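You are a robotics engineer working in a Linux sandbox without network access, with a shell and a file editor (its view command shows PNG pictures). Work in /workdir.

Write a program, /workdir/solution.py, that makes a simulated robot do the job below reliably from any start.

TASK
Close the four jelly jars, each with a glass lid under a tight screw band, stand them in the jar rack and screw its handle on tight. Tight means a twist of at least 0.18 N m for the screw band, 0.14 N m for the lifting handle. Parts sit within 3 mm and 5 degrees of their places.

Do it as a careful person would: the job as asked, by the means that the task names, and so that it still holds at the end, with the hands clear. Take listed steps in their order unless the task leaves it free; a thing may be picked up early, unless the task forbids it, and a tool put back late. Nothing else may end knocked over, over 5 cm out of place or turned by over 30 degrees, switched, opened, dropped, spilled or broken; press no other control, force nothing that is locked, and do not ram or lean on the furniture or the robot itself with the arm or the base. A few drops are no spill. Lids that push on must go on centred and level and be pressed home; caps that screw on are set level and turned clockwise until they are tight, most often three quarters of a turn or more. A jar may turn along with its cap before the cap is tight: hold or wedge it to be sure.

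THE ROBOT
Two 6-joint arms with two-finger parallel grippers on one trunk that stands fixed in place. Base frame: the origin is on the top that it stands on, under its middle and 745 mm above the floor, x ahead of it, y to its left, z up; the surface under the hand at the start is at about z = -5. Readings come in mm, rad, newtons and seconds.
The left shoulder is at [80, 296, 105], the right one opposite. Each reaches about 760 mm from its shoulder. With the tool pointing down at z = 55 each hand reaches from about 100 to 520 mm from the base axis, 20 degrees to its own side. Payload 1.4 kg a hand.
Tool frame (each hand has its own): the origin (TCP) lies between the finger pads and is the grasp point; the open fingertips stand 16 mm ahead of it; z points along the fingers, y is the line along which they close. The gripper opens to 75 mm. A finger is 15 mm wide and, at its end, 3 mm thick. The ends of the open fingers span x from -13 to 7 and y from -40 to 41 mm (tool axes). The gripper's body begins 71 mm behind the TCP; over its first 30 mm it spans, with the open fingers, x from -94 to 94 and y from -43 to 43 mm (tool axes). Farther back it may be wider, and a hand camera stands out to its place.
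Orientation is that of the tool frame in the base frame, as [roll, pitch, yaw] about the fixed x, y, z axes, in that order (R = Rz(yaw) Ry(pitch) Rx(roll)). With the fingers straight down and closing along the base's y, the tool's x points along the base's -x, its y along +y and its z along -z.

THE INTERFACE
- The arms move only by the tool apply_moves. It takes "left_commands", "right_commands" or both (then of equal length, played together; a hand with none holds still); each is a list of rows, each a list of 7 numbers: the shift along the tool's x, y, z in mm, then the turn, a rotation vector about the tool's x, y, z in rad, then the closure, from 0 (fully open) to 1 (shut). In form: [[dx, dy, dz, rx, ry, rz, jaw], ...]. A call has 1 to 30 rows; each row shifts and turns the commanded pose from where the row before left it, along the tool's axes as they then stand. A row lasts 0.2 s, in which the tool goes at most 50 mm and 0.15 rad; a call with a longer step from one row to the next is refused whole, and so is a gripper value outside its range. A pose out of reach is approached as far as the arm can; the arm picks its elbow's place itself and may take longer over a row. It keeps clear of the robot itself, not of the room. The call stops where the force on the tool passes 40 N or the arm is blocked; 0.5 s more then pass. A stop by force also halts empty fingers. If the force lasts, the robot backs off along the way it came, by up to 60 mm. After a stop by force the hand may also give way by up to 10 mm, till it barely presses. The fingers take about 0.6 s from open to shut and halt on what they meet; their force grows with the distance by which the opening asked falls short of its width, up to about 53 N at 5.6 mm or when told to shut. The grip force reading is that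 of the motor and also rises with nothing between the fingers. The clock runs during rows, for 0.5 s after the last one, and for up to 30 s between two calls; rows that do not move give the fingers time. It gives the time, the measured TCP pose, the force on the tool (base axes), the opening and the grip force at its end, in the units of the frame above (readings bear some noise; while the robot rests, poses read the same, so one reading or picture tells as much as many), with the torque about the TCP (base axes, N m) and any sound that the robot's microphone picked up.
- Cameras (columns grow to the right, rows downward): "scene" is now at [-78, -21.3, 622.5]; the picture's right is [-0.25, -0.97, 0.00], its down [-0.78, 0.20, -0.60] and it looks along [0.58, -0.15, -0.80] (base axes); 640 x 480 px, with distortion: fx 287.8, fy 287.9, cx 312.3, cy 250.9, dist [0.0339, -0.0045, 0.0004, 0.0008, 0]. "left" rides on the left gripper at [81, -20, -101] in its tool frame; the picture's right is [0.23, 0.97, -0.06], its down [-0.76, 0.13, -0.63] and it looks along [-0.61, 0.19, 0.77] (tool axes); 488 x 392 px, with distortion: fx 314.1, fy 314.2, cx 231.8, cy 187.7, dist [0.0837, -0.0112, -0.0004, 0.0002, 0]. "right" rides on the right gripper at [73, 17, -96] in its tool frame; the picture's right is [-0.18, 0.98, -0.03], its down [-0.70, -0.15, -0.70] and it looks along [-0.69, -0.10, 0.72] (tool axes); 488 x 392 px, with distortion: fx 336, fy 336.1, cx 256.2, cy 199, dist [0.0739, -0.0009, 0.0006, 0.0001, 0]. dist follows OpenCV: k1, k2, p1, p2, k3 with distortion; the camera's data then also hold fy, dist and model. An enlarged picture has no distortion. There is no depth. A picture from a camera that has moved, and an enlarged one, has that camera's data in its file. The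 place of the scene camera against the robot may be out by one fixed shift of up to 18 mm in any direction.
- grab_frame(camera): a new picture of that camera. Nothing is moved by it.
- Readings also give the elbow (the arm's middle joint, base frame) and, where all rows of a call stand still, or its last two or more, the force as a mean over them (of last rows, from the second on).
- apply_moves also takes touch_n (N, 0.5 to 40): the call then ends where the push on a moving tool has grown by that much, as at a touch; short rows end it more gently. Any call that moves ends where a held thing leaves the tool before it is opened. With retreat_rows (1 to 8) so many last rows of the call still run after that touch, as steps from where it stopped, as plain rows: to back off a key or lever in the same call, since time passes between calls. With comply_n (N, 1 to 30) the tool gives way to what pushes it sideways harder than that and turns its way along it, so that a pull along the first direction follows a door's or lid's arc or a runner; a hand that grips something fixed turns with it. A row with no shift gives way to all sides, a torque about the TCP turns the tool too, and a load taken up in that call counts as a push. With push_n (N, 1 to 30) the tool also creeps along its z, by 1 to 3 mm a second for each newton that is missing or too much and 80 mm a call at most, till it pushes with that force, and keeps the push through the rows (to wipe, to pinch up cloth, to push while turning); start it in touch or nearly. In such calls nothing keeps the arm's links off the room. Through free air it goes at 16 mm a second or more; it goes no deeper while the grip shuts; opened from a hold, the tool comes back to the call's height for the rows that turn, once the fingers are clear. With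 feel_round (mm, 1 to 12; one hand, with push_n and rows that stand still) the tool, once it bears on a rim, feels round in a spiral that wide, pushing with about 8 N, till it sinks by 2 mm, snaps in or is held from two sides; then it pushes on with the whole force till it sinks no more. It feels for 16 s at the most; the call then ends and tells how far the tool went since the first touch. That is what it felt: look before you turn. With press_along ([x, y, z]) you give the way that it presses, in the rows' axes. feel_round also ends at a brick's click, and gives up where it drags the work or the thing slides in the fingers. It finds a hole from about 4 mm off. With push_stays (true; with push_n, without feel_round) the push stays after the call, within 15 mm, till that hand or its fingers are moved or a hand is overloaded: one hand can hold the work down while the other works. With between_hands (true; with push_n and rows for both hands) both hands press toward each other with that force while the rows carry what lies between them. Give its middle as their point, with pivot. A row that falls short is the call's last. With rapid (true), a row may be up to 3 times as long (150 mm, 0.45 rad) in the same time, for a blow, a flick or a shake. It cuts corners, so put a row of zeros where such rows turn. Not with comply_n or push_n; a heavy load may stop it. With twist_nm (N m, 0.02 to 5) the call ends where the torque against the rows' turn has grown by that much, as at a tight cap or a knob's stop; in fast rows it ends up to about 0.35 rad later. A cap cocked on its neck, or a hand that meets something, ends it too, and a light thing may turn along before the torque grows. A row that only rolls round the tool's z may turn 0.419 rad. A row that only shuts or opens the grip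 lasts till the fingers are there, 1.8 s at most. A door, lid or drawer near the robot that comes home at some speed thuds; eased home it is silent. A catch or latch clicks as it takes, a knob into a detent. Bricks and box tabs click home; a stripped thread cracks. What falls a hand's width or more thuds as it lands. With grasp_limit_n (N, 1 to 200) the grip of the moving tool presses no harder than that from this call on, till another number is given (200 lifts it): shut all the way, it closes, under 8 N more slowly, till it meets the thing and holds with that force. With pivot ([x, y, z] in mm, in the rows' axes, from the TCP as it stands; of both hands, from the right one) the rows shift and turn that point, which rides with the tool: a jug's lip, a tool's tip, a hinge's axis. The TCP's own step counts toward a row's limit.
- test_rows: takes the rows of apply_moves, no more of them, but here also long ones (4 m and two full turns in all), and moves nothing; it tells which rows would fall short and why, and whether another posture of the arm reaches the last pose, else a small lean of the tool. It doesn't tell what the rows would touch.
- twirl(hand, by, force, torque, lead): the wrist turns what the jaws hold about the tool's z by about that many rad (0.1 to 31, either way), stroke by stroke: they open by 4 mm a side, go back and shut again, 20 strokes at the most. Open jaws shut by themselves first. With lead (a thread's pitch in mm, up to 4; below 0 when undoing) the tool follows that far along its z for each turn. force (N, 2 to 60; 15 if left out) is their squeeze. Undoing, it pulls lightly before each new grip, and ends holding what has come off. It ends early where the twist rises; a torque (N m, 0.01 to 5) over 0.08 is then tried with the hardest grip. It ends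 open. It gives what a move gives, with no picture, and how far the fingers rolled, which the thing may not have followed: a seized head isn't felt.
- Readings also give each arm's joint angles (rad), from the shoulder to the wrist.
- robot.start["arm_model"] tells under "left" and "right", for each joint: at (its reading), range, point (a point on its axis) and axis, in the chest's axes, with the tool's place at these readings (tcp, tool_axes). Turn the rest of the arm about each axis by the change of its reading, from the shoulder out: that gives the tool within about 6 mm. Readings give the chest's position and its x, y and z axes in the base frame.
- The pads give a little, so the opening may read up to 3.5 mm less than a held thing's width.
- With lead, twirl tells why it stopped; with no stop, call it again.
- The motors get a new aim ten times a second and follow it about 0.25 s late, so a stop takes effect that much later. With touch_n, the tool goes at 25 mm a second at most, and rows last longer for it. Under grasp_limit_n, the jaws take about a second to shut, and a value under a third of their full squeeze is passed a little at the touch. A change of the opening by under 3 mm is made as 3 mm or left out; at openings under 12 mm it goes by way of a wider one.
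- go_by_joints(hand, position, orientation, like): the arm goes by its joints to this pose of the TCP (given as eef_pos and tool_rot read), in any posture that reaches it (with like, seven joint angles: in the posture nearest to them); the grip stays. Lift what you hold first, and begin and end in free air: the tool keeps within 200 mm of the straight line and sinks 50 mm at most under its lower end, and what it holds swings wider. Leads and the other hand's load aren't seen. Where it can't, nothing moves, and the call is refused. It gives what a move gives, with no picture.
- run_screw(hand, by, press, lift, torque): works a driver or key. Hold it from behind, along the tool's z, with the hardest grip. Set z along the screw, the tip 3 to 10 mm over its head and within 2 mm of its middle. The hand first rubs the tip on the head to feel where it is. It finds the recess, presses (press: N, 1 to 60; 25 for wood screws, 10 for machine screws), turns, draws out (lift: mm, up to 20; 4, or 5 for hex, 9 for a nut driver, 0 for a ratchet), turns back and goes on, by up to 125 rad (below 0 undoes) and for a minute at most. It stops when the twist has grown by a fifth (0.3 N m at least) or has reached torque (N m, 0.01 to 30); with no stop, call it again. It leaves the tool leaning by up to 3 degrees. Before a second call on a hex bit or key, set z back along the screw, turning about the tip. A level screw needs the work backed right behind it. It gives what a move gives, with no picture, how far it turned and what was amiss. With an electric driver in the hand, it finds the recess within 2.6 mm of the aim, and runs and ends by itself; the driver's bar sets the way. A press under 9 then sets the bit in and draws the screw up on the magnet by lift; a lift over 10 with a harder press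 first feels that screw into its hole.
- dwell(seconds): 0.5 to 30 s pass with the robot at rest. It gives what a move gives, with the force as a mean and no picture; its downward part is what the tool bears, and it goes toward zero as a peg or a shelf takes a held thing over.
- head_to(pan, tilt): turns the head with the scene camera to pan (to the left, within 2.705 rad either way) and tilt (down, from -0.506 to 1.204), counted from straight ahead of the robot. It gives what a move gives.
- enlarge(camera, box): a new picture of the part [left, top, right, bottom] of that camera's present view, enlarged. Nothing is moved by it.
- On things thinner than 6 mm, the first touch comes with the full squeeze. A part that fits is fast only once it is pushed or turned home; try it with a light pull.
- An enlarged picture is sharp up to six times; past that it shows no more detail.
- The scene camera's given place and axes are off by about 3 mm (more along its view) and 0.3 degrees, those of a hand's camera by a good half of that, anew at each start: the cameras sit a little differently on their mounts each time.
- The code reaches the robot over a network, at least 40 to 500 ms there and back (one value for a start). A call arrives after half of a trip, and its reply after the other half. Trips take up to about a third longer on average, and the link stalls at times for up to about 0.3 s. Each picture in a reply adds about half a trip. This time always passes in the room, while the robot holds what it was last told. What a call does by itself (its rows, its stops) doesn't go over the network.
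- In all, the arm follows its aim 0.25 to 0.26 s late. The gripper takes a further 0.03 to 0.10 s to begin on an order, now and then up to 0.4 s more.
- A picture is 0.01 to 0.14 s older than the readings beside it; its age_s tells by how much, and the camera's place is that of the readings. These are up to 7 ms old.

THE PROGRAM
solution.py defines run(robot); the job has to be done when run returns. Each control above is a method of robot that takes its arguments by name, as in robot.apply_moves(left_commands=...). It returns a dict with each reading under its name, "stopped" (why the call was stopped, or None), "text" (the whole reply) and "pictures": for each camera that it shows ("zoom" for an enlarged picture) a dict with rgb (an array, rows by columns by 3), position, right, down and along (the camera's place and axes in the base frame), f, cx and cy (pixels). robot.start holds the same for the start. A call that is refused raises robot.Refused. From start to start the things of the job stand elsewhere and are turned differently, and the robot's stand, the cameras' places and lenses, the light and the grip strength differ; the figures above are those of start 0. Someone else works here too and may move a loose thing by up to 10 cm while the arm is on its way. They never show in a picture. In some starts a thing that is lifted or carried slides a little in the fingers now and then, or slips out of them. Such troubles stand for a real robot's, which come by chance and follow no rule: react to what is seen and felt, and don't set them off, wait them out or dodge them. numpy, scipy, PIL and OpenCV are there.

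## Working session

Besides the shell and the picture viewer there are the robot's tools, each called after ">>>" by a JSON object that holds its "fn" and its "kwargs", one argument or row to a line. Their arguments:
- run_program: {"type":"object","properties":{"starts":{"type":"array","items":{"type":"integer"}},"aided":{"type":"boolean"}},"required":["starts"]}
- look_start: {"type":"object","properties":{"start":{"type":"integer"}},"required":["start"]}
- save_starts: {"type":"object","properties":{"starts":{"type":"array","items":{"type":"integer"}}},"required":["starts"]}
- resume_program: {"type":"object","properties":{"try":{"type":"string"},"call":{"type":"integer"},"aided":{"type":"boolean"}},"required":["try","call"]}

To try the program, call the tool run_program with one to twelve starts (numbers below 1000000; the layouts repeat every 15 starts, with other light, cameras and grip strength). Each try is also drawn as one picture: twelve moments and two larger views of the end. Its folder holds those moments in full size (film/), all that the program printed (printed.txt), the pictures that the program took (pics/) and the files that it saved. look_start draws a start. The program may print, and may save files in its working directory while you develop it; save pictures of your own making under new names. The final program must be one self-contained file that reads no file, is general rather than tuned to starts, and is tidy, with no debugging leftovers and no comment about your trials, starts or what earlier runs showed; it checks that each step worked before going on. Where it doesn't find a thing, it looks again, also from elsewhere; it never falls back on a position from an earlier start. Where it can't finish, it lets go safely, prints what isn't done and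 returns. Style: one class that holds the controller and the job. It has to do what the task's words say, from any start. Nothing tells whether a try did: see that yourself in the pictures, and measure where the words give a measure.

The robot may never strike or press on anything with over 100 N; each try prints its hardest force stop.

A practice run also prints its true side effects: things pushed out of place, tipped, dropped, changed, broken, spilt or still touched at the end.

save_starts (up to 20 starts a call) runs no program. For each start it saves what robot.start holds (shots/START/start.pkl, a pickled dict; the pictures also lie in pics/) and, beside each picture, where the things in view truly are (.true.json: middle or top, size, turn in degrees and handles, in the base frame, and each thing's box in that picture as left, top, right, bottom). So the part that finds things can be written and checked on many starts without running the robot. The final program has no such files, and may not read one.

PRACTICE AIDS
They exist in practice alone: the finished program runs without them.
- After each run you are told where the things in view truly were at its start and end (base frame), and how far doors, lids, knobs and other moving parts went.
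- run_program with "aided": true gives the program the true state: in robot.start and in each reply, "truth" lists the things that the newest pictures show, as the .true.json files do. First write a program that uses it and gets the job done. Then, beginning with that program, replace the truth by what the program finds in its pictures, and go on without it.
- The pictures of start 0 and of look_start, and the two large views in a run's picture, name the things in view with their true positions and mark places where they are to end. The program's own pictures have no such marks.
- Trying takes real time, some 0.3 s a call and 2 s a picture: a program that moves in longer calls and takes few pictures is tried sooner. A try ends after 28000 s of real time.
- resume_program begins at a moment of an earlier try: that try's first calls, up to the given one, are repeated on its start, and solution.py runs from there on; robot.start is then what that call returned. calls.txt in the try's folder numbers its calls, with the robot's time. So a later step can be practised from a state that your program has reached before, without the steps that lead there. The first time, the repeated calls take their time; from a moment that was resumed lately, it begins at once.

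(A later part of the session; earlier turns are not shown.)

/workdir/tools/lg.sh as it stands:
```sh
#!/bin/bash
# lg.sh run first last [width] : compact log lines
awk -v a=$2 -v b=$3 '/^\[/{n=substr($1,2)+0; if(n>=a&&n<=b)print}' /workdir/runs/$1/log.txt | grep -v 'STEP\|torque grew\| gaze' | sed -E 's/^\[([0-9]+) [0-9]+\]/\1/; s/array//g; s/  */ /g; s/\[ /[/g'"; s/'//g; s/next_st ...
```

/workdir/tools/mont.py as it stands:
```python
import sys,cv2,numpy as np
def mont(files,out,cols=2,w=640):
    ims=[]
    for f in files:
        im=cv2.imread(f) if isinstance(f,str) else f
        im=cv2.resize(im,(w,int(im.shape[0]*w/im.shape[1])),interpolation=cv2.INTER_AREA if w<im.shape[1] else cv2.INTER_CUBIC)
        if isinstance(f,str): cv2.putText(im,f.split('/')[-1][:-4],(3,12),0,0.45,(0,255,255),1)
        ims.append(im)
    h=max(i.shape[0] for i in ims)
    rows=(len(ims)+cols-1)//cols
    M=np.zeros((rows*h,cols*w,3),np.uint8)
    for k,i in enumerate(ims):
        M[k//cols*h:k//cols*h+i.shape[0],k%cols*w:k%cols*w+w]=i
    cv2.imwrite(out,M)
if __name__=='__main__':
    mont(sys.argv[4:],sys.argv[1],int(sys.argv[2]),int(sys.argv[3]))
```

```bash
cd /workdir; cat dev/50_carry.py
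```

```text
    # ---------------------------------------------------------------- picking and placing

    @staticmethod
    def grips(thing, tilts=0.0):
        """Poses of the tool in a thing's frame, tilted about the line of the pads."""
        by_band = thing.kind == "jar" and thing.stage >= THREADED
        height, ahead = (thing.height - 11, 2) if by_band else GRIPS[thing.kind]
        fingertip_dip = 5 * np.abs(np.sin(tilts)) * (thing.kind in COVERS)
        return shift(z=height + fingertip_dip) @ turn(Y, -tilts) @ DOWN @ shift(z=-ahead)

    def backed(self, thing, poses):
        """World poses of the tool from which open fingers no longer reach a thing that they held."""
        if thing.kind == "jar":
            return poses @ shift(z=-np.where(poses[..., Z, 3] < JAR_SHOULDER, thing.height - 16, 36))
        return poses @ shift(z=-18 if self.on_rack(thing) else -36)

    def vantage(self, arm, pose, points, **scene):
        """A pose near the given one, and turned the same, from which a hand's camera sees these points best."""
        view = self.place_camera(self.lenses[arm.name], arm)
        tool = view.pose @ inv(arm.mount)
        visible = self.hand_outline(view, arm, tool)
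        if arm.load:
            self.blank(view, visible, moved(tool @ arm.load_pose, self.hull(arm.load)))
        visible = cv2.erode(visible, np.ones((25, 25)), borderType=cv2.BORDER_CONSTANT, borderValue=0)
        offsets = np.mgrid[-100:101:20, -100:101:20, 0:61:20].reshape(3, -1).T
        poses = shift_to(offsets) @ pose
        _, seen = self.seen_share(view, visible, visible, self.project(view, moved(tool @ inv(poses), points)))
        costs = self.strain(arm, poses[:, None], 25 * (1 - seen) + norm(offsets, axis=1) / 20, grazing=False, **scene)
        return poses[np.argmin(costs)] if np.isfinite(costs.min()) else pose

    def locate(self, arm, thing, near):
        """Go to a pose near the given one, measure from there where a thing rests, and check its surroundings."""
        self.travel(arm, self.vantage(arm, near, moved(thing.pose, self.hull(thing)[::7])))
        pose, score = self.measure(arm, thing, thing.pose)
        thing.lost = score < GOOD_FIT - 0.05
        thing.pose = pose = thing.pose if thing.lost else pose
        if not self.take_stock(self.look(arm)) or thing.lost or thing.pose is not pose:
            raise RuntimeError(f"a {thing.kind} or something near it isn't where it was")

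    @staticmethod
    def holds(arm, thing):
        """Whether the opening of the fingers is that of a square hold on the thing."""
        return np.abs(np.subtract(WIDTHS[thing.kind], arm.width)).min() < 3

    def grasp(self, arm, thing, force=200):
        self.set_fingers(arm, 0, force)
        if not self.holds(arm, thing):
            self.set_fingers(arm, FULL_OPENING)
            raise RuntimeError(f"the {arm.name} hand missed a {thing.kind}")

    def take_hold(self, arm, thing, grip):
        self.focus = thing
        self.park(self.other(arm))
        self.locate(arm, thing, self.backed(thing, thing.pose @ grip))
        self.travel(arm, self.backed(thing, thing.pose @ grip), margin=10)
        self.settle(arm, thing.pose @ grip, 0.8)
        self.grasp(arm, thing, SQUEEZE)

    def lift(self, arm, thing):
        """Raise a thing that the fingers have shut on."""
        held = inv(self.tool(arm)) @ thing.pose
        arm.load, arm.load_pose = thing, shift(y=-(held @ shift(z=norm(origin(held))))[Y, 3]) @ held
        self.straight(arm, shift(z=LIFT) @ self.tool(arm), 0.25)

    def see_load(self, arm):
        """Measure where the load is against the tool; returns how well its model fits."""
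        thing, pose = arm.load, self.tool(arm) @ arm.load_pose
        view = self.look(arm, origin(pose @ shift(z=thing.height / 2)), np.hypot(thing.radius, thing.height / 2) + 8)
        tool = view.pose @ inv(arm.mount)
        edges = [(moved(arm.load_pose, body), mix) for body, mix in self.edges(thing)]
        visible = self.hand_outline(view, arm, tool)
        found, score = self.fit(view, edges, tool, (3, 1, 0.5, 0.3, 0.2, 0.3), 3, visible)
        for reach in (3, 8):
            slid, slid_score = self.fit(view, edges, tool, (4, 1, 4, 0.7, 5, 0.7), reach, visible)
            if slid_score > score + 0.04:
                found, score = slid, slid_score
        if score > FAIR_FIT:
            arm.load_pose = inv(tool) @ found @ arm.load_pose
        return score

    def check_load(self, arm):
        if self.see_load(arm) <= FAIR_FIT:
            raise RuntimeError(f"a {arm.load.kind} has slipped in the {arm.name} hand")

    def press(self, arm, depth):
        """Lower the load till it bears on something, by at least that depth if it can; returns its pose."""
        down = [float(value) for value in -self.tool(arm)[Z, :3]]
        self.send(arm, np.zeros((min(5 + int(depth / 1.3), 30), 6)), push_n=5, press_along=down)
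        self.accept_pose(arm)
        return self.tool(arm) @ arm.load_pose

    def aim(self, arm, goal, jar):
        """Measure the load, and the jar or else the rack that it goes on; returns the corrected goal."""
        near = shift(z=SEATS[arm.load.kind][1] + LIFT) @ goal @ inv(arm.load_pose)
        if jar:
            self.locate(arm, jar, near)
            correction = shift(*(origin(jar.pose @ shift(z=jar.height)) - origin(goal))[:2])
        else:
            correction = self.sight_rack(arm, near)
        self.check_load(arm)
        return correction @ goal

    def seat(self, arm, goal, jar=None):
        """Lower the load into its place on a jar or else on the rack; while it lands on a rim, try again close by."""
        (_, rim, slack), heights = SEATS[arm.load.kind], []
        for offset in SEARCH[:9 if jar else None]:
            if jar or not heights:
                goal = self.aim(arm, goal, jar)
                above = shift(z=rim + 6) @ goal
                self.travel(arm, above @ inv(arm.load_pose), margin=10)
            self.settle(arm, shift_to(offset) @ above @ inv(arm.load_pose))
            heights.append(self.press(arm, rim + 6)[Z, 3])
            level = self.see_load(arm) > GOOD_FIT and (self.tool(arm) @ arm.load_pose)[Z, Z] > np.cos(8 * DEG)
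            if level and heights[-1] < max(goal[Z, 3] + slack, np.median(heights) - 0.55 * rim):
                return
            self.straight(arm, shift(z=above[Z, 3] - heights[-1]) @ self.tool(arm), 0.25)
            if not level:
                break
        raise RuntimeError(f"a {arm.load.kind} doesn't go down into its place")

    def let_go(self, arm, thing):
        if arm.load:
            pose = self.tool(arm) @ arm.load_pose
            thing.pose = levelled(pose, pose[Z, 3]) if pose[Z, Z] > 0.9 else pose
        arm.load = None
        self.set_fingers(arm, FULL_OPENING)
        self.straight(arm, self.backed(thing, self.tool(arm)))

    def pick_costs(self, arm, thing, poses, grips):
        """How awkward it is to pick a thing at each of these poses with each of these grips."""
        picks = poses[..., None, :, :] @ grips
        stages = np.stack([picks, self.backed(thing, picks), shift(z=LIFT) @ picks], -3)
        return self.strain(arm, stages, ignore=[thing], width=FULL_OPENING)

    def put_costs(self, arm, thing, goals, grips, costs, rim=0.0, onto=None):
        """How awkward it is to put a thing at each of these poses with each of these grips."""
        puts = goals[:, None] @ grips
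        stages = np.stack([puts, self.backed(thing, puts), shift(z=rim + LIFT) @ puts], -3)
        return self.strain(arm, stages, costs, ignore=[thing, onto], width=FULL_OPENING)

    def plan_carry(self, things, tilts, goals, costs=0.0, arms=None, **place):
        """The easiest way for either arm to take one of these things to one of the goals, or None."""
        plans = []
        for arm, thing in itertools.product(arms or self.arms, things):
            spins = HEADINGS[::12 if not self.upright(thing) else 6 if thing.kind == "handle" else 1]
            grips = self.grips(thing, tilts)
            picks = self.pick_costs(arm, thing, thing.pose @ spins, grips)
            hides_nut = (thing.kind == "handle") * np.abs(spins[:, X, Y, None])
            picks += 6 * hides_nut + self.random.uniform(0, 3 * thing.failures, picks.shape)
            extra = picks.min(0) + (tilts / (18 * DEG)) ** 2 * self.upright(thing) + np.reshape(costs, (-1, 1))
            puts = self.put_costs(arm, thing, goals, grips, extra + thing.failures, **place)
            goal, grip = np.unravel_index(np.argmin(puts), puts.shape)
            if np.isfinite(puts[goal, grip]):
                spin = spins[np.argmin(picks[:, grip])]
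                plans.append(SimpleNamespace(cost=puts[goal, grip], arm=arm, thing=thing, grip=spin @ grips[grip],
                                             goal=goals[goal] @ inv(spin)))
        return min(plans, key=lambda plan: plan.cost, default=None)

    def pick(self, plan):
        self.take_hold(plan.arm, plan.thing, plan.grip)
        self.lift(plan.arm, plan.thing)

    def free_spots(self, thing, arm):
        """Upright poses on bare table in every heading, with costs that favour room and an arm's easy reach."""
        places = CELLS[::3, ::3][self.on_table[::3, ::3]]
        cylinders = self.obstacles([thing])
        gaps = apart(places[:, None], cylinders) - cylinders[:, 2] - thing.radius
        reach, way = apart(places, self.base(arm)), apart(places, origin(thing.pose))
        costs = (((np.maximum(100 - gaps, 0) / 30) ** 2).max(1) + np.maximum(170 - places[:, X], 0) / 10
                 + (np.maximum(np.abs(reach - 265) - 65, 0) / 15) ** 2 + way / 150)
        free = np.flatnonzero(gaps.min(1) > 25)
        best = free[np.union1d(np.argsort(costs[free])[:50], np.argsort((costs + way / 25)[free])[:20])]
        return (shift_to(places[best])[:, None] @ HEADINGS[::2]).reshape(-1, 4, 4), np.repeat(costs[best], 12)

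    def set_down(self, arm, goal):
        self.travel(arm, shift(z=LIFT) @ goal @ inv(arm.load_pose))
        self.see_load(arm)
        self.straight(arm, shift(z=8) @ goal @ inv(arm.load_pose))
        if self.press(arm, 12)[Z, 3] > goal[Z, 3] + 12:
            raise RuntimeError(f"something is in the way under a {arm.load.kind}")
        self.let_go(arm, arm.load)

    def put_aside(self, arm, receiver):
        """Set the load down as it was picked up, if possible within an arm's easy reach."""
        thing = arm.load
        goals, costs = self.free_spots(thing, receiver)
        goals = goals @ self.rest(thing, thing.pose)
        costs = self.put_costs(arm, thing, goals, inv(arm.load_pose)[None], costs[:, None])
        if np.isinf(costs.min()):
            raise RuntimeError(f"there is no room for a {thing.kind}")
        self.set_down(arm, goals[np.argmin(costs)])

    def plan_clearing(self, thing):
        """A way to move one of a thing's neighbours away from it, or None."""
        place = self.middle(thing)
        for other in sorted(self.known(), key=lambda other: apart(self.middle(other), place))[1:4]:
            if self.upright(other) and not self.on_rack(other) and apart(self.middle(other), place) < 170:
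                spots, costs = self.free_spots(other, self.nearest_arm(other.pose))
                costs += np.maximum(220 - apart(origin(spots), place), 0) / 4
                if plan := self.plan_carry([other], CARRY_TILTS, spots, costs):
                    return plan
        return None

    def relocate(self, things, tilts, goals, costs):
        """Move one of these things to one of the goals, or else make room for that: by moving a neighbour, or by
        narrowing the margin of the fence near it."""
        plan = self.plan_carry(things, tilts, goals, costs) or self.plan_clearing(things[0])
        if not plan:
            posts = (apart(self.clutter, origin(things[0].pose)) < 200) & (self.clutter[:, 2] <= FENCE_MARGIN)
            self.clutter[posts, 2] *= 0.65
            raise RuntimeError(f"no hand gets at a {things[0].kind}")
        self.pick(plan)
        self.set_down(plan.arm, plan.goal)
        plan.thing.moves += 1

    def bring(self, things, receiver):
        """Move one of these like things into an arm's easy reach."""
        nearest = min(things, key=lambda thing: apart(origin(thing.pose), self.base(receiver)))
        self.relocate(things, CARRY_TILTS, *self.free_spots(nearest, receiver))

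    def stand_up(self, thing, receiver):
        """Stand up a thing that lies on its side, or else lay it where that can be done next."""
        lying = min(RESTS[thing.kind], key=lambda rest: rest[Z, Z])
        spots, costs = self.free_spots(thing, receiver)
        tips = np.array([0, -7, 7, -14, 14]) * DEG
        stands = shift(z=12 * np.abs(np.sin(tips))) @ turn(Y, tips)
        raising = self.grips(thing, np.array([-60, -54, 64, 68]) * DEG)
        later = self.pick_costs(receiver, thing, spots[:, None] @ lying @ HEADINGS[::12], raising).min((1, 2))
        later = np.minimum(later, 25) + 8 * (1 + thing.moves)
        goals = np.concatenate([(spots[:, None] @ stands).reshape(-1, 4, 4), spots @ lying])
        costs = np.concatenate([(costs[:, None] + (tips / (8 * DEG)) ** 2).ravel(), costs + later])
        tilts = np.array([-129, -114, -99, -84, -69, -63, -59, -55, -51, 55, 60, 64, 68, 84, 99, 114, 129, 144]) * DEG
        self.relocate([thing], tilts, goals, costs)
```

```bash
cd /workdir; cat dev/60_job.py; cat dev/x_drop.py; cat dev/debug.py
```

```text
    # ---------------------------------------------------------------- screwing

    def roll(self, arm, poses):
        """The last motor's angle, counted clockwise, at poses of the tool."""
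        return arm.side * (self.angles(arm, poses)[..., 5] - arm.offsets[5])

    def rolled(self, arm, axes, grip, roll):
        """Poses of the tool for a grip in frames that are turned about their z axes till the roll is as given."""
        for _ in range(4):
            axes = axes @ turn(Z, self.roll(arm, axes @ grip) - roll)
        return axes @ grip

    def stroke(self, arm, axis, angle, pitch, step, **options):
        """Swing the tool clockwise about the z axis of a frame, down a thread of that pitch, by a step a row and
        no farther than the arm can.  Returns whether a rising twist ended it."""
        start = inv(axis) @ self.tool(arm, arm.command)
        angles = np.linspace(0, angle, int(abs(angle) / step) + 2)[1:]
        joints = self.angles(arm, axis @ shift(z=-pitch * angles / (2 * np.pi)) @ turn(Z, -angles) @ start)
        return self.play(arm, joints[np.minimum.accumulate(self.joint_room(arm, joints)) > 0], **options)

    def tighten(self, arm, axis, angle, pitch, twist):
        """A stroke that ends at a twist, with a slow second try.  Returns whether both met that twist at once;
        a stop later in the stroke may be a hand that meets something, so a fresh grip has to confirm it."""
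        start = self.tool(arm)
        return (self.stroke(arm, axis, angle, pitch, 0.065, twist_nm=twist)
                and self.stroke(arm, axis, 12 * DEG, 0.0, 0.02, twist_nm=twist)
                and norm(rotation_vector(inv(start) @ self.tool(arm))) < 12 * DEG)

    def roll_to(self, arm, roll):
        """Axis and angle of the stroke about the load's axis that ends at that roll."""
        tool = self.tool(arm, arm.command)
        axis, rough = tool @ arm.load_pose, roll - self.roll(arm, tool)
        end = self.rolled(arm, axis, inv(arm.load_pose), roll) @ arm.load_pose
        return axis, rough - rotation_vector(turn(Z, rough) @ inv(axis) @ end)[Z]

    def plan_meeting(self, arm):
        """A pose of the held jar at which the hand can turn its band, and the other hand's pose on its body."""
        holder, jar, grip, count = self.other(arm), arm.load, inv(arm.load_pose), 30000
        places = self.random.uniform((120, -260, 25), (500, 260, 170), (count, 3))
        swing, tilt, side, slant = self.random.uniform((-0.9, 0.2, -0.9, 1.6), (0.9, 0.8, 0.9, 1.85), (count, 4)).T
        heading = np.arctan2(*(places - self.base(arm)).T[1::-1]) + swing
        poses = shift_to(places) @ turn(Z, heading) @ turn(Y, -tilt)
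        turns = self.rolled(arm, poses[:, None], grip, np.linspace(-ROLL, ROLL, 5))
        holds = poses @ shift(z=HOLD_HEIGHT) @ turn(Z, np.pi + side) @ turn(Y, -slant) @ DOWN
        holds = holds[:, None] @ shift(z=[0, -65])
        costs = (places[:, Z] + np.maximum(200 - places[:, X], 0)) / 30 + 4 * tilt + apart(places, origin(jar.pose)) / 100
        costs[np.isnan(np.hstack([self.solve(arm, turns), self.solve(holder, holds)])).any((1, 2))] = np.inf
        order = np.argsort(costs)[:np.isfinite(costs).sum()]
        for batch in np.split(order, range(200, len(order), 200)):
            totals = self.strain(holder, holds[batch], costs[batch], grazing=False)
            totals = self.strain(arm, turns[batch], totals, grazing=False)
            for index in batch[np.argsort(totals)[:(totals < costs[batch] + 8).sum()]]:
                gaps = self.clearance(arm, self.angles(arm, turns[index]), load=(None, None),
                                      others_joints=self.angles(holder, holds[index, 0]))
                if gaps.min() > 25:
                    return poses[index], holds[index, 0]
        raise RuntimeError("there is no room for both hands on a jar")

    # ---------------------------------------------------------------- the job

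    def screw_costs(self, arm, jar, poses):
        """How awkward it is for a hand to turn a band on a jar that stands at each of these poses."""
        axes = shift_to(origin(poses) * (1, 1, 0))[:, None] @ shift(z=[100] * 5 + [130])
        return self.strain(arm, self.rolled(arm, axes, DOWN, ROLL * np.array([-1, -0.5, 0, 0.5, 1, -1])), ignore=[jar])

    def close_jar(self, jar):
        """The next step in closing a jar, with the arm to which the least has to be brought."""
        astray = {arm.name: self.screw_costs(arm, jar, jar.pose[None])[0] > 6 for arm in self.arms}

        def errands(arm):
            far = [min(apart(origin(part.pose), self.base(arm)) for part in self.known(kind)) > 460
                   for kind in COVERS[jar.stage:]]
            return sum(far) + 1.1 * astray[arm.name] + apart(origin(jar.pose), self.base(arm)) / 9000

        arm = min(self.arms, key=errands)
        if astray[arm.name]:
            spots, costs = self.free_spots(jar, arm)
            self.relocate([jar], CARRY_TILTS, spots, costs + 3 * self.screw_costs(arm, jar, spots))
        elif jar.stage == OPEN:
            self.put_lid(arm, jar)
        elif jar.stage == LIDDED:
            self.put_band(arm, jar)
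        else:
            self.take_hold(arm, jar, inv(jar.pose) @ self.rolled(arm, jar.pose, self.grips(jar), 0.0))
            self.tighten_band(arm, jar)

    def put_lid(self, receiver, jar):
        """Put a lid on a jar, or else bring one nearer."""
        height, rim, _ = SEATS["lid"]
        goals = shift(*origin(jar.pose)[:2], height) @ HEADINGS
        plan = self.plan_carry(self.known("lid"), np.arange(-10, 26, 5) * DEG, goals, rim=rim, onto=jar)
        if not plan:
            self.bring(self.known("lid"), receiver)
            return
        self.pick(plan)
        self.seat(plan.arm, plan.goal, jar)
        self.join(plan.thing, jar)
        self.let_go(plan.arm, plan.thing)
        self.locate(plan.arm, jar, self.tool(plan.arm))

    def put_band(self, arm, jar):
        """Put a band on a jar and screw it on, or else bring one nearer.
        A band that isn't on its thread may spring off, so the hand keeps hold of it throughout."""
        height, rim, _ = SEATS["band"]
        bands = self.known("band")
        grip = self.grips(bands[0])
        goal = self.rolled(arm, shift(*origin(jar.pose)[:2], height), grip, -ROLL) @ inv(grip)
        plan = self.plan_carry(bands, np.zeros(1), goal[None], arms=[arm], rim=rim, onto=jar)
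        if not plan:
            self.bring(bands, arm)
            return
        self.pick(plan)
        self.seat(arm, plan.goal, jar)
        self.stroke(arm, *self.roll_to(arm, ROLL), BAND_PITCH, 0.14, push_n=4)
        self.accept_pose(arm)
        self.join(plan.thing, jar)
        jar.pose = self.tool(arm) @ arm.load_pose @ shift(z=plan.thing.height - jar.height)
        self.tighten_band(arm, jar)

    def join(self, cover, jar):
        """Count a lid or band as part of a jar from now on."""
        self.things = [thing for thing in self.things if thing is not cover]
        self.set_stage(jar, jar.stage + 1)

    def tighten_band(self, arm, jar):
        """Lift a jar by the band that the hand holds, tighten that against the other hand, and set the jar down."""
        holder = self.other(arm)
        self.lift(arm, jar)
        self.see_load(arm)
        meeting, hold = self.plan_meeting(arm)
        self.travel(arm, self.rolled(arm, meeting, inv(arm.load_pose), -ROLL))
        self.check_load(arm)
        hold = shift_to(origin(self.tool(arm) @ arm.load_pose @ shift(z=HOLD_HEIGHT)) - origin(hold)) @ hold
        self.travel(holder, hold @ shift(z=-65))
        try:
            self.settle(holder, hold, 1.2)
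            self.turn_band(arm, holder, jar)
        finally:
            self.set_fingers(holder, FULL_OPENING)
            self.accept_pose(holder)
            self.straight(holder, self.tool(holder) @ shift(z=-65))
        self.park(holder)
        self.put_aside(arm, self.nearest_arm(self.rack))

    def turn_band(self, arm, holder, jar):
        """Turn a band till it is tight.  The holder lets the jar go back with the band between the strokes."""
        for _ in range(6):
            self.set_fingers(holder, 0)
            if holder.width < 10:
                band = self.new_thing("band")
                band.pose, band.lost, jar.lost = jar.pose, False, True
                arm.load, arm.load_pose = band, arm.load_pose @ shift(z=jar.height - band.height)
                self.things.append(band)
                self.set_stage(jar, LIDDED)
                raise RuntimeError("a band's thread hasn't caught")
            if self.tighten(arm, *self.roll_to(arm, ROLL), BAND_PITCH, BAND_TWIST):
                self.set_stage(jar, TIGHT)
                arm.load_pose = arm.load_pose @ shift(z=JAR_HEIGHTS[THREADED] - jar.height)
                return
            self.set_fingers(holder, FULL_OPENING)
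            self.stroke(arm, *self.roll_to(arm, -ROLL), BAND_PITCH, 0.14)
        raise RuntimeError("a band doesn't get tight")

    def sight_rack(self, arm, near):
        """Go to a pose near the given one and measure from there how the rack differs from its noted pose.
        Where the hand sees too little of the plate, the head has to confirm that it hasn't moved."""
        self.travel(arm, self.vantage(arm, near, moved(self.rack, rims((40, 0), (PLATE_RADIUS, 0))[::3])))
        seen = self.see_rack(self.look(arm, origin(self.rack), PLATE_RADIUS), self.rack, close=True)
        if seen is None and self.take_stock(self.look()):
            seen = self.rack
        if seen is None or apart(origin(seen), origin(self.rack)) > 15:
            raise RuntimeError("the rack isn't where it should be")
        return seen @ inv(self.rack)

    def rack_jar(self, jars):
        """Stand one of the closed jars in the farthest empty ring, or else bring one nearer."""
        racked = [origin(jar.pose) for jar in self.known("jar") if jar.stage == RACKED]
        rings = origin(self.rack @ HEADINGS[::6] @ shift(RING_OFFSET, RING_OFFSET))
        ring = max((ring for ring in rings if all(apart(ring, place) > 30 for place in racked)),
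                   key=lambda ring: apart(ring, self.base(self.nearest_arm(self.rack))))
        plan = self.plan_carry(jars, np.arange(-10, 36, 5) * DEG, shift_to(ring) @ HEADINGS, rim=RING_HEIGHT)
        if not plan:
            self.bring(jars, self.nearest_arm(self.rack))
            return
        arm, jar = plan.arm, plan.thing
        self.pick(plan)
        self.seat(arm, plan.goal)
        jar.stage = RACKED
        self.let_go(arm, jar)

    def mount_handle(self, handle):
        """Put the standing handle on the rack's stud, or else bring it nearer."""
        height, rim, _ = SEATS["handle"]
        plan = self.plan_carry([handle], np.arange(-10, 36, 5) * DEG, levelled(self.rack, height) @ HEADINGS, rim=rim)
        if not plan:
            self.bring([handle], self.nearest_arm(self.rack))
            return
        arm = plan.arm
        self.pick(plan)
        self.seat(arm, plan.goal)
        handle.stage = THREADED
        self.let_go(arm, handle)

    def plan_stroke(self, handle):
        """Arm, grip and angle for as long a stroke on the mounted handle as comes easily."""
        grips = (HEADINGS[::6, None] @ self.grips(handle, np.arange(-50, 51, 5) * DEG)).reshape(-1, 4, 4)
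        sweeps = np.array([200, 160, 130, 110, 90, 70, 50, 30, 15]) * DEG
        strokes = (handle.pose @ turn(Z, np.linspace(0, -sweeps, 6).T))[:, None] @ grips[:, None]
        stages = np.concatenate([strokes, self.backed(handle, strokes[:, :, ::5])], 2)
        costs = 20 / sweeps[:, None] + 8 * (1 + grips[:, Z, Z])
        costs = np.array([self.strain(arm, stages, costs, ignore=[handle], width=FULL_OPENING) for arm in self.arms])
        if np.isinf(costs.min()):
            raise RuntimeError("no hand can turn the handle")
        arm, sweep, grip = np.unravel_index(np.argmin(costs), costs.shape)
        return self.arms[arm], grips[grip], sweeps[sweep]

    def screw_handle(self, handle):
        """Give the mounted handle one stroke, which ends early once it is tight."""
        arm, grip, sweep = self.plan_stroke(handle)
        self.take_hold(arm, handle, grip)
        if self.tighten(arm, handle.pose, sweep, HANDLE_PITCH, HANDLE_TWIST):
            handle.stage = TIGHT
        handle.pose = handle.pose @ turn(Z, rotation_vector(inv(handle.pose) @ self.tool(arm) @ inv(grip))[Z])
        self.let_go(arm, handle)

    def next_step(self):
        if self.rack is None:
            self.survey()
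        for arm in self.arms:
            if not arm.calibrated:
                self.calibrate(arm)
        if not self.take_stock(self.turn_head(0.0)):
            self.recover()
        if not all(thing.searches for thing in self.missing()):
            self.search()
        jars, handles = [jar for jar in self.known("jar") if jar.stage != RACKED], self.known("handle")
        unclosed = [jar for jar in jars if jar.stage < TIGHT and all(map(self.known, COVERS[jar.stage:]))]
        lying = [thing for thing in jars + handles * (not unclosed) if not self.upright(thing)]
        if lying:
            self.focus = lying[0]
            self.stand_up(self.focus, self.nearest_arm(self.rack))
        elif unclosed:
            self.focus = min(unclosed, key=lambda jar: (jar.failures // 3, -jar.stage, abs(jar.pose[Y, 3])))
            self.close_jar(self.focus)
        elif self.missing():
            self.search_afresh()
        elif jars:
            self.rack_jar(jars)
        elif handles[0].stage == OPEN:
            self.mount_handle(handles[0])
        else:
            self.screw_handle(handles[0])

    def clear_hands(self):
        """Set down whatever a hand still holds and fold the arms away."""
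        for arm in sorted(self.arms, key=lambda arm: bool(arm.load)):
            if arm.load and not self.holds(arm, arm.load):
                arm.load.lost, arm.load = True, None
            if arm.load:
                raised = shift(z=RING_HEIGHT) @ self.tool(arm)
                if np.isfinite(self.solve(arm, raised)).all():
                    self.straight(arm, raised, 0.25)
                self.put_aside(arm, arm)
            self.set_fingers(arm, FULL_OPENING)
            self.park(arm)

    def recover(self):
        """Clear the hands and see anew where everything is."""
        self.clear_hands()
        self.follow_rack()
        for pan in HEAD_PANS:
            self.take_stock(self.turn_head(pan))

    def attempt(self, action):
        """Returns whether an action went through."""
        try:
            action()
        except (RuntimeError, self.robot.Refused) as trouble:
            self.note(trouble)
            self.focus.failures += 1
            return False
        return True

    def put_down_here(self):
        """As a last resort, lower what a hand holds till it bears on whatever is under it, and let go."""
        for arm in self.arms:
            if arm.load:
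                for _ in range(5):
                    self.press(arm, 40)
                self.let_go(arm, arm.load)

    def undone(self):
        """What is still to do, in words."""
        stages = [thing.stage for thing in self.things if thing.kind == "jar"]
        handle = next(thing for thing in self.things if thing.kind == "handle")
        counts = {"jar(s) not closed tight": sum(stage < TIGHT for stage in stages),
                  "jar(s) not in the rack": sum(stage < RACKED for stage in stages),
                  "handle not screwed on tight": int(handle.stage < TIGHT)}
        return ", ".join(f"{count} {words}" for words, count in counts.items() if count)

    def work(self):
        """Do the job step by step, recovering from those that fail, and leave the hands empty and clear."""
        setbacks = 0
        for _ in range(MOST_STEPS):
            if not self.undone() or setbacks > MOST_SETBACKS:
                break
            ready = not setbacks or self.rack is None or self.attempt(self.recover)
            setbacks = 0 if ready and self.attempt(self.next_step) else setbacks + 1
        if self.rack is not None and not self.attempt(self.clear_hands):
            self.attempt(self.put_down_here)
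            self.attempt(self.clear_hands)
        print(f"Not done: {self.undone()}." if self.undone() else "Four jars closed and racked, handle tight.")

    def note(self, trouble):
        print("Setback:", trouble)

class Dropper(Debug):
    def lift(s,arm,thing):
        super().lift(arm,thing); s.spy.armed=s.spy.rng.random()<.3 and s.spy.drops<7
    def play(s,arm,joints,**k):
        if arm.load and s.spy.armed and 'travel' in s.where() and len(joints)>5:
            s.spy.armed=False; s.spy.drops+=1; n=int(s.spy.rng.integers(1,min(len(joints)-3,12))); kind=arm.load.kind+str(arm.load.stage)
            c=arm.given_foot@inv(arm.foot)@s.links(arm,joints[:n+3]-arm.offsets)[-1]; st=inv(np.concatenate([[arm.command],c[:-1]]))@c; arm.command=c[-1]
            rows=[[*map(float,r),1.0 if i<n else 1-(arm.width+5)/75] for i,r in enumerate(np.hstack([origin(st),rotation_vector(st)]))]
            s.reading=s.robot.apply_moves(**{arm.name+'_commands':rows}); s.accept_pose(arm); s.set_fingers(arm,0); s.robot.dwell(seconds=2); s.look()
            s.say('DROP',kind,origin(s.links(arm,joints[n])[-1]),[(t['name'].split()[-1],t['centre'],t['tilt']) for t in s.spy.truth if t['tilt']>5 and 'leaf' not in t['name']])
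            raise RuntimeError('drop '+kind)
        return super().play(arm,joints,**k)
    def note(s,e):
        s.say('SETBACK', e, [f.name for f in traceback.extract_tb(e.__traceback__)][1:]); s.spy.setbacks = vars(s.spy).get('setbacks', 0) + 1
        if s.spy.setbacks > s.spy.most: raise KeyError('enough')
def run(robot):
    j=Dropper(robot); j.spy.most=16; j.spy.drops=0; j.spy.armed=False; j.spy.rng=np.random.default_rng(int(abs(sum(robot.start['left_eef_pos']))*10))
    try: j.work()
    except Exception as e: print('ERR',e); j.say(traceback.format_exc())
    finally: j.save(); print([t.stage for t in j.things if t.kind in('jar','handle')], j.spy.drops)


import pickle, time, traceback, copy, sys
np.set_printoptions(precision=1, suppress=True, linewidth=220)
class Spy:
    def __init__(s, robot):
        s.r = robot; s.start = robot.start; s.Refused = robot.Refused; s.n = 0; s.t = robot.start.get('t', 0); s.truth = robot.start.get('truth', [])
        s.out = open('log.txt', 'w'); s.t0 = time.time(); s.most = 6
    def say(s, *a):
        print(f'[{s.n} {s.t:.0f}]', *a, file=s.out, flush=True)
    def __getattr__(s, name):
        def f(**k):
            r = getattr(s.r, name)(**k); s.n += 1; s.t = r.get('t', s.t)
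            if r.get('pictures'): s.truth = r.get('truth', [])
            x = [l for l in r['text'].split('\n') if any(w in l.lower() for w in ('sound', 'stopp', 'short', 'reach', 'thud', 'crack', 'click', 'left the', 'heard'))]
            if x: s.say('!!', x)
            return r
        return f
class Debug(JarJob):
    def __init__(s, robot, resume=None):
        s.spy = Spy(robot); s.say = s.spy.say; s.views = []; s.moves = []; s.marks = {}
        if resume: s.robot = s.spy; s.reading = robot.start; s.random = np.random.default_rng(0); s.spy.n = resume[1]; s.resume(*resume)
        else: super().__init__(s.spy)
    def where(s):
        return '/'.join(f.name for f in traceback.extract_stack()[:-2] if hasattr(JarJob, f.name) and f.name not in ('look', 'send', 'play', 'follow', 'attempt', 'work'))
    def look(s, arm=None, point=None, radius=None):
        v = super().look(arm, point, radius)
        d = {k: x for k, x in vars(v).items() if k not in ('rgb', 'arm', 'visible')}
        s.views.append(copy.deepcopy(dict(d, n=s.spy.n, name=arm.name if arm else 'scene', where=s.where(), point=point, truth=s.spy.truth,
                        state=s.state())))
        return v
    def state(s):
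        d = {k: v for k, v in vars(s).items() if k not in ('spy', 'say', 'views', 'moves', 'marks', 'robot', 'reading', 'lenses', 'random')}
        d['reading'] = {k: v for k, v in s.reading.items() if k not in ('pictures', 'text', 'truth', 'arm_model')}
        return d
    def send(s, arm, steps, **k):
        c = arm.command; r = super().send(arm, steps, **k); R = s.reading; h = arm.name
        s.moves.append(dict(n=s.spy.n, t=R['t'], h=h, cmd=c, got=s.read_pose(h), qc=s.joints(arm, c), q=s.joints(arm), F=R[h + '_contact_force'], T=R[h + '_wrist_torque'], w=arm.width, where=s.where(), rows=len(steps)))
        return r
    def fit_arm(s, arm, sg):
        m = super().fit_arm(arm, sg)
        if len(sg) > 6: s.say('cal', arm.name, arm.offsets / DEG, s.base(arm) - origin(arm.given_foot), rotation_vector(arm.foot) / DEG, origin(arm.mount) - origin(arm.given_mount), m)
        return m
    def take_stock(s, view):
        a = [t.lost for t in s.things]; r = super().take_stock(view)
        ch = [f"{t.kind}{s.middle(t)}{'LOST' * t.lost}" for t, l in zip(s.things, a) if t.lost != l]
        if ch or not r: s.say('stock', r, *ch)
        return r
    def note(s, e):
        print(f'[{s.spy.n}]', str(e)[:60]); s.say('SETBACK', e, [f.name for f in traceback.extract_tb(e.__traceback__)][1:]); s.spy.setbacks = vars(s.spy).get('setbacks', 0) + 1
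        if s.spy.setbacks > s.spy.most: raise KeyError('enough')
    def follow_rack(s):
        b = origin(s.rack); r = super().follow_rack()
        if r: s.say('RACK MOVED', b, origin(s.rack))
        return r
    def gaze_at_rack(s, g):
        r = super().gaze_at_rack(g); s.say(' gaze', None if r is None else (origin(r), rotation_vector(r) / DEG)); return r
    def sight_rack(s, arm, near):
        try: c = super().sight_rack(arm, near)
        except RuntimeError as e:
            if 'rack isn' not in str(e) or not vars(s.spy).get('lenient'): raise
            s.say(' sight FAILED'); return shift()
        p = s.rack @ shift(z=127); s.say(' sight', origin(c @ s.rack) - origin(s.rack), 'stud', origin(c @ p) - origin(p), rotation_vector(c) / DEG); return c
    def let_go(s, arm, thing):
        super().let_go(arm, thing)
        if thing.stage == RACKED: s.measure(arm, thing, thing.pose)
    def near(s, p, r=45):
        return ' '.join(f"{t['name'].split()[-1]}{[int(x) for x in t['centre']]}y{t['yaw']:.0f}t{t['tilt']}" for t in s.spy.truth if apart(t['centre'], p) < r)
    def fit(s, view, edges, guess, spreads, reach, visible):
        p, sc = super().fit(view, edges, guess, spreads, reach, visible); d = inv(guess) @ p; w = s.where().split('/')
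        if sc <= max([f['score'] for f in s.views[-1].get('fits', [])], default=-1) + .03: return p, sc
        s.views[-1].setdefault('fits', []).append(dict(edges=[(b.astype(np.float16), m) for b, m in edges], guess=guess, spreads=spreads, reach=reach, visible=np.packbits(visible > 0), pose=p, score=sc))
        s.say(' fit', (['-'] + [x for x in w if x not in ('fit', 'measure', 'see_load', 'check_load')])[-1], origin(p), 'd', origin(d), rotation_vector(d) / DEG, f'{sc:.2f}', s.near(origin(p)))
        return p, sc
    def plan_carry(s, *a, **k):
        t = time.process_time(); p = super().plan_carry(*a, **k)
        s.say('plan', s.where().replace('next_step/', '').replace('/plan_carry', ''), p and (p.arm.name, p.thing.kind, origin(p.thing.pose).round(), origin(p.goal).round(), 'tilt', round(np.arccos(-p.grip[Z, Z]) / DEG), 'cost', round(float(p.cost), 1)), f'{time.process_time() - t:.1f}s')
        return p
    def ft(s, arm): return f"F{np.array(s.reading[arm.name + '_contact_force'])} T{s.reading[arm.name + '_wrist_torque']} w{arm.width}"
    def press(s, arm, *a, **k):
        if 'seat' in s.where() and arm.load.kind in COVERS and vars(s.spy).get('hover'):
            jar = min(s.known('jar'), key=lambda t: apart(origin(t.pose), origin(s.tool(arm)))); q, sc = s.measure(arm, jar, jar.pose, 6); T = s.tool(arm)
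            s.say(' hover', arm.load.kind, 'load-jar tool xy: noted', (origin(T @ arm.load_pose) - origin(jar.pose))[:2] @ T[:2, :2], 'seen', (origin(T @ arm.load_pose) - origin(q @ shift(z=80)))[:2] @ T[:2, :2], f'{sc:.2f}')
        b = s.tool(arm) @ arm.load_pose; p = super().press(arm, *a, **k); s.say(' press', k, origin(b), '->', origin(p), s.ft(arm), s.reading['stopped']); return p
    def grasp(s, arm, *a, **k):
        try: super().grasp(arm, *a, **k)
        finally: s.say(' grasp', arm.name, s.ft(arm))
    def stroke(s, arm, axis, angle, *a, **k):
        b = inv(axis) @ s.tool(arm); r = super().stroke(arm, axis, angle, *a, **k); went = angle / 2 - rotation_vector(turn(Z, angle / 2) @ inv(axis) @ s.tool(arm) @ inv(b))[Z]
        if angle > 0: s.say(' stroke', round(angle / DEG), round(went / DEG), r, origin(s.tool(arm)), s.ft(arm), 'Tax %.2f' % (axis[:3, 2] @ s.reading[arm.name + '_wrist_torque']))
        return r
    def next_step(s):
        s.say('STEP'); s.marks[s.spy.n] = copy.deepcopy(s.state()); return super().next_step()
    def resume(s, path, n):
        L = pickle.load(open(path, 'rb')); st = L['marks'].get(n) or [v for v in L['views'] if v['n'] == n][0]['state']; st.pop('reading'); vars(s).update(st)
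        s.lenses = {k: SimpleNamespace(**x, rgb=np.zeros((*x['size'][::-1], 3), np.uint8)) for k, x in L['lenses'].items()}
    def save(s):
        pickle.dump(dict(views=s.views, moves=s.moves, marks=s.marks, state=s.state(), lenses={k: {a: b for a, b in vars(v).items() if a not in ('rgb', 'arm', 'visible')} for k, v in s.lenses.items()}), open('log.pkl', 'wb'))
```

```bash
cd /workdir/tools; ./lg.sh 034_start81 500 690 200 | head -70; echo; ./lg.sh 034_start84 330 375 200; cat off.py; cat ed.py
```

```text
503 fit identify [588.1 186.3 7.5] d [1.4 3. 0. ] [-0. 0. 0.] 0.30 
504 fit identify [452.8 528.3 10.1] d [9.4 -8.4 2.6] [0.1 0.1 0. ] 0.41 
505 fit identify [487.3 556.6 9.1] d [7.3 -10.1 1.6] [0.1 -0.2 0. ] 0.35 
508 fit identify [586.7 186.6 7.9] d [3.4 -0.1 0.4] [-0.1 -0.1 0. ] 0.28 
511 fit identify [588. 195.6 8.9] d [1.3 9. 1.4] [-0. -0.1 0. ] 0.32 
512 fit identify [448.3 537.3 6.3] d [1.6 -6. -1.2] [-0. 0.1 0. ] 0.44 
513 fit identify [576.6 250.5 11.5] d [16.6 0.5 4. ] [0.1 -0.2 0. ] 0.46 
516 fit identify [483.2 566.1 7.9] d [3.2 -3.9 0.4] [0. 0. 0.] 0.30 
517 fit identify [587.5 186.2 8. ] d [7.5 -0.5 0.5] [-0. 0.1 0. ] 0.34 
518 fit identify [556.1 268.1 7.7] d [6.1 -5.2 0.2] [0.1 0. 0. ] 0.44 
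521 fit identify [455.4 531.2 6.7] d [12.1 -5.5 -0.8] [-0. 0.4 0. ] 0.44 
522 fit identify [587.7 186.2 7.8] d [4.3 -0.4 0.3] [-0. 0. 0.] 0.32 
523 fit identify [483.2 566. 7.7] d [3.2 -0.7 0.2] [0. -0.1 0. ] 0.31 
526 fit identify [586.5 186.5 7.8] d [3.2 -0.1 0.3] [-0. 0.1 0. ] 0.28 
529 fit identify [588. 195.8 9. ] d [4.6 12.4 1.5] [-0. -0. 0.] 0.31 
530 fit identify [448.4 536.7 6.5] d [1.7 -6.6 -1. ] [0.2 -0. 0. ] 0.48 
548 fit identify [93.8 -406.9 10.2] d [-12.9 9.8 2.7] [-0. 0. 0.] 0.35 
548 SETBACK there is no free way for the right arm [search, travel]
558 fit identify [588.4 186.4 7.1] d [5.1 -0.2 -0.4] [-0. 0.1 0. ] 0.33 
559 fit identify [483.8 566.6 7.2] d [3.8 -0.1 -0.3] [0. -0.1 0. ] 0.31 
560 fit identify [447.4 537.2 6.1] d [4. -2.8 -1.4] [-0. 0.2 0. ] 0.45 
563 fit identify [586.9 186.6 7.7] d [3.6 -0. 0.2] [-0. 0. 0.] 0.28 
566 fit identify [587.7 195.5 9.4] d [1.1 8.8 1.9] [0. -0.1 0. ] 0.29 
567 fit identify [449.4 537.6 5.1] d [2.7 0.9 -2.4] [-0.2 0.2 0. ] 0.47 
570 fit identify [473.3 556.9 7.1] d [-10. -13.1 -0.4] [0.1 -0.1 0. ] 0.36 
571 fit identify [588.8 186.6 7. ] d [2.1 -0.1 -0.5] [-0. 0.1 0. ] 0.32 
572 fit identify [574.1 225.9 6.5] d [0.7 12.5 -1. ] [-0.1 0.2 0. ] 0.40 
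575 fit identify [472.8 556.3 7.6] d [-10.5 -13.7 0.1] [0.1 -0. 0. ] 0.38 
576 fit identify [588.6 186.6 7.7] d [1.9 -0.1 0.2] [-0.1 0. 0. ] 0.33 
577 fit identify [575.1 222.4 7.3] d [1.7 9. -0.2] [-0. 0.1 0. ] 0.42 
580 fit identify [585. 186. 7.2] d [-1.7 -0.6 -0.3] [-0. 0.1 0. ] 0.30 
583 fit identify [587.8 195.8 9.5] d [4.4 9.1 2. ] [-0. -0. 0.] 0.33 
584 fit identify [447.6 536.6 6.8] d [0.9 -3.4 -0.7] [0.1 0.1 0. ] 0.51 
585 fit identify [556.3 279.4 7.7] d [9.6 -7.3 0.2] [0. 0.2 0. ] 0.35 
599 fit identify [93.1 200.4 10.4] d [-10.2 -2.9 2.9] [-0. -0.1 0. ] 0.22 
608 fit identify [128.9 -398.9 4.5] d [5.6 11.1 -3. ] [0. -0. 0.] 0.30 
612 fit identify [401.8 -347. 7.7] d [-1.5 6.3 0.2] [0.1 -0.1 0. ] 0.28 
616 SETBACK there is no free way for the right arm [search, travel]
624 fit identify [587.8 186.2 7.8] d [1.2 6.2 0.3] [-0. 0.1 0. ] 0.31 
625 fit identify [473.9 557.7 6.3] d [-9.4 -12.3 -1.2] [0.1 -0.3 0. ] 0.40 
626 fit identify [453.5 529.1 9.6] d [6.8 -10.9 2.1] [0.1 -0.1 0. ] 0.41 
629 fit identify [586.2 186.5 8.2] d [2.9 -0.2 0.7] [-0. 0.1 0. ] 0.27 
632 fit identify [588.3 195.8 8.9] d [1.7 12.5 1.4] [0. -0. 0.] 0.31 
633 fit identify [448.8 537.2 5.5] d [2.1 -2.8 -2. ] [0. 0. 0.] 0.45 
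634 fit identify [565.6 252.6 8.8] d [9. -4.1 1.3] [-0. 0.1 0. ] 0.44 
637 fit identify [586.1 185.8 7.9] d [2.7 -0.9 0.4] [-0.1 0. 0. ] 0.33 
638 fit identify [474.3 558.1 5.7] d [-5.7 -8.6 -1.8] [-0. -0.1 0. ] 0.36 
639 fit identify [455.9 531.7 6.2] d [12.5 -5. -1.3] [-0. 0.4 0. ] 0.47 
642 fit identify [587.4 186.2 8. ] d [4.1 -0.4 0.5] [-0. 0.1 0. ] 0.30 
643 fit identify [456. 531.8 6. ] d [12.6 -4.8 -1.5] [-0.1 0.5 0. ] 0.48 
644 fit identify [485.1 568.1 6.6] d [5.1 1.4 -0.9] [-0. 0.2 0. ] 0.33 
647 fit identify [587.6 186.8 7.3] d [0.9 3.5 -0.2] [-0. -0.1 0. ] 0.28 
650 fit identify [589.9 186. 7.6] d [3.2 -0.7 0.1] [0. 0. 0.] 0.31 
651 fit identify [448.1 537.7 6.1] d [1.5 1. -1.4] [-0. 0.1 0. ] 0.43 
652 fit identify [567. 252.4 7.7] d [10.3 -4.3 0.2] [-0. 0.2 0. ] 0.42 
676 SETBACK there is no free way for the right arm [search, park, travel]
678 SETBACK there is no free way for the right arm [recover, clear_hands, park, travel]
680 SETBACK there is no free way for the right arm [clear_hands, park, travel]
682 SETBACK there is no free way for the right arm [clear_hands, park, travel]

343 fit identify [15.5 -458.3 12.8] d [-1.1 -1.6 2.3] [-0.4 0.1 0. ] 0.94 band[11, -457, 9]y119t0
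343 stock True band[15. -457.8 11.2]
343 plan close_jar/put_band None 0.0s
343 plan close_jar/put_band/bring/relocate (right, band, ([287., -755., -0.]), ([290., 190., 0.]), tilt, 30, cost, 7.3) 1.8s
345 fit locate [288. -763.1 15.7] d [0.7 -8.4 5.4] [-0.7 -0.5 0. ] 0.95 band[281, -763, 9]y145t0
352 grasp right F[1.3 -4.3 1.1] T[0.0, 0.02, -0.02] w50.4
353 SETBACK there is no free way for the right arm [close_jar, put_band, bring, relocate, set_down, travel]
357 fit set_down [169.9 -616.2 39.2] d [-1.4 0.7 -0.5] [-0. -0.4 0. ] 0.66 band[161, -612, 28]y116t1
357 fit set_down [163.6 -610.7 41.9] d [4.5 0.3 -7.1] [0.3 0.1 -0.2] 0.98 band[161, -612, 28]y116t1
359 press {} [170.3 -619. 9.4] -> [170.4 -619.3 1. ] F[-0.6 1.9 7.9] T[0.01, 0.17, -0.07] w50.4 None
374 plan close_jar/put_band None 0.0s
374 plan close_jar/put_band/bring/relocate (right, band, ([170., -619., 1.]), ([290., 190., 0.]), tilt, 25, cost, 7.6) 1.8s
"""offline helpers: load the dev program as module M"""
import sys,glob,pickle,json,types,cv2,time,copy,os
import numpy as np
sys.path.insert(0,'/workdir/tools')
from mont import mont
src=''.join(open(f).read() for f in sorted(glob.glob('/workdir/dev/[0-9]*.py')))
open('/workdir/tmp/main_all.py','w').write(src)
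exec(compile(src,'/workdir/tmp/main_all.py','exec'))
np.set_printoptions(precision=2,suppress=True,linewidth=220)
if os.path.exists('/workdir/tmp/m.png'): os.remove('/workdir/tmp/m.png')
def fromshot(s):
    st=pickle.load(open(f'/workdir/shots/{s}/start.pkl','rb'))
    return JarJob(SimpleNamespace(start=st))
def rundir(d): return sorted(glob.glob(f'/workdir/runs/{d}'))[-1]
def loadrun(d):
    d=rundir(d); L=pickle.load(open(d+'/log.pkl','rb')); L['dir']=d
    fs=sorted([f for f in glob.glob(d+'/pics/*.png')],key=lambda f:int(f.split('/')[-1].split('_')[0]))
    for v,f in zip(L['views'],fs[len(fs)-len(L['views']):]): v['file']=f
    return L
def restore(L,v):
    """job + view as they were at logged view v"""
    j=JarJob.__new__(JarJob); vars(j).update(copy.deepcopy(v['state'])); j.random=np.random.default_rng(0)
    vars(j).setdefault('table_colours',{})
    for a in j.arms:
        if not hasattr(a,'foot'): a.given_foot=shift(60.,-300.*a.side,105.); a.foot=shift_to(a.base_shift)@a.given_foot
    for t in j.things: vars(t).setdefault('stage',0)
    w=SimpleNamespace(**{k:v[k] for k in ('size','given','pose','focal','centre','distortion')})
    w.rgb=cv2.imread(v['file'])[:,:,::-1].copy()
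    w.arm={a.name:a for a in j.arms}.get(v['name'])
    if not hasattr(j,'scene_lift'): j.scene_lift=j.scene_shift[2]
    j.lenses={k:SimpleNamespace(**x,rgb=np.zeros((*x['size'][::-1],3),np.uint8)) for k,x in L['lenses'].items()}
    w.visible=j.unhidden(w)
    return j,w
def bgr(v): return np.ascontiguousarray(v.rgb[:,:,::-1])
def dots(j,v,im,P,c=(0,255,255),r=1):
    for u in j.project(v,np.asarray(P,float).reshape(-1,3)): cv2.circle(im,tuple(int(round(a)) for a in np.clip(u,-999,9999)),r,c,-1)
def kindof(t): return t['name'].split()[-1]
import glob
def ed(old,new,n=1):
    fs=[f for f in glob.glob('/workdir/dev/[0-9]*.py')+['/workdir/dev/debug.py'] if old in open(f).read()]
    c=sum(open(f).read().count(old) for f in fs)
    if c!=n and n>0 or c==0: print('EDIT FAILED',c,repr(old[:70])); return
    for f in fs:
        s=open(f).read(); open(f,'w').write(s.replace(old,new))
def method(name,new):
    import re
    for f in glob.glob('/workdir/dev/[0-9]*.py'):
        s=open(f).read(); m=re.search(r'(    @staticmethod\n)?    def '+name+r'\(.*?\n(?=    @|    def |    # ---|\S|\Z)',s,re.S)
        if m: open(f,'w').write(s[:m.start()]+(new.strip('\n')+'\n\n' if new else '')+s[m.end():]); return
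    print('NO METHOD',name)
```

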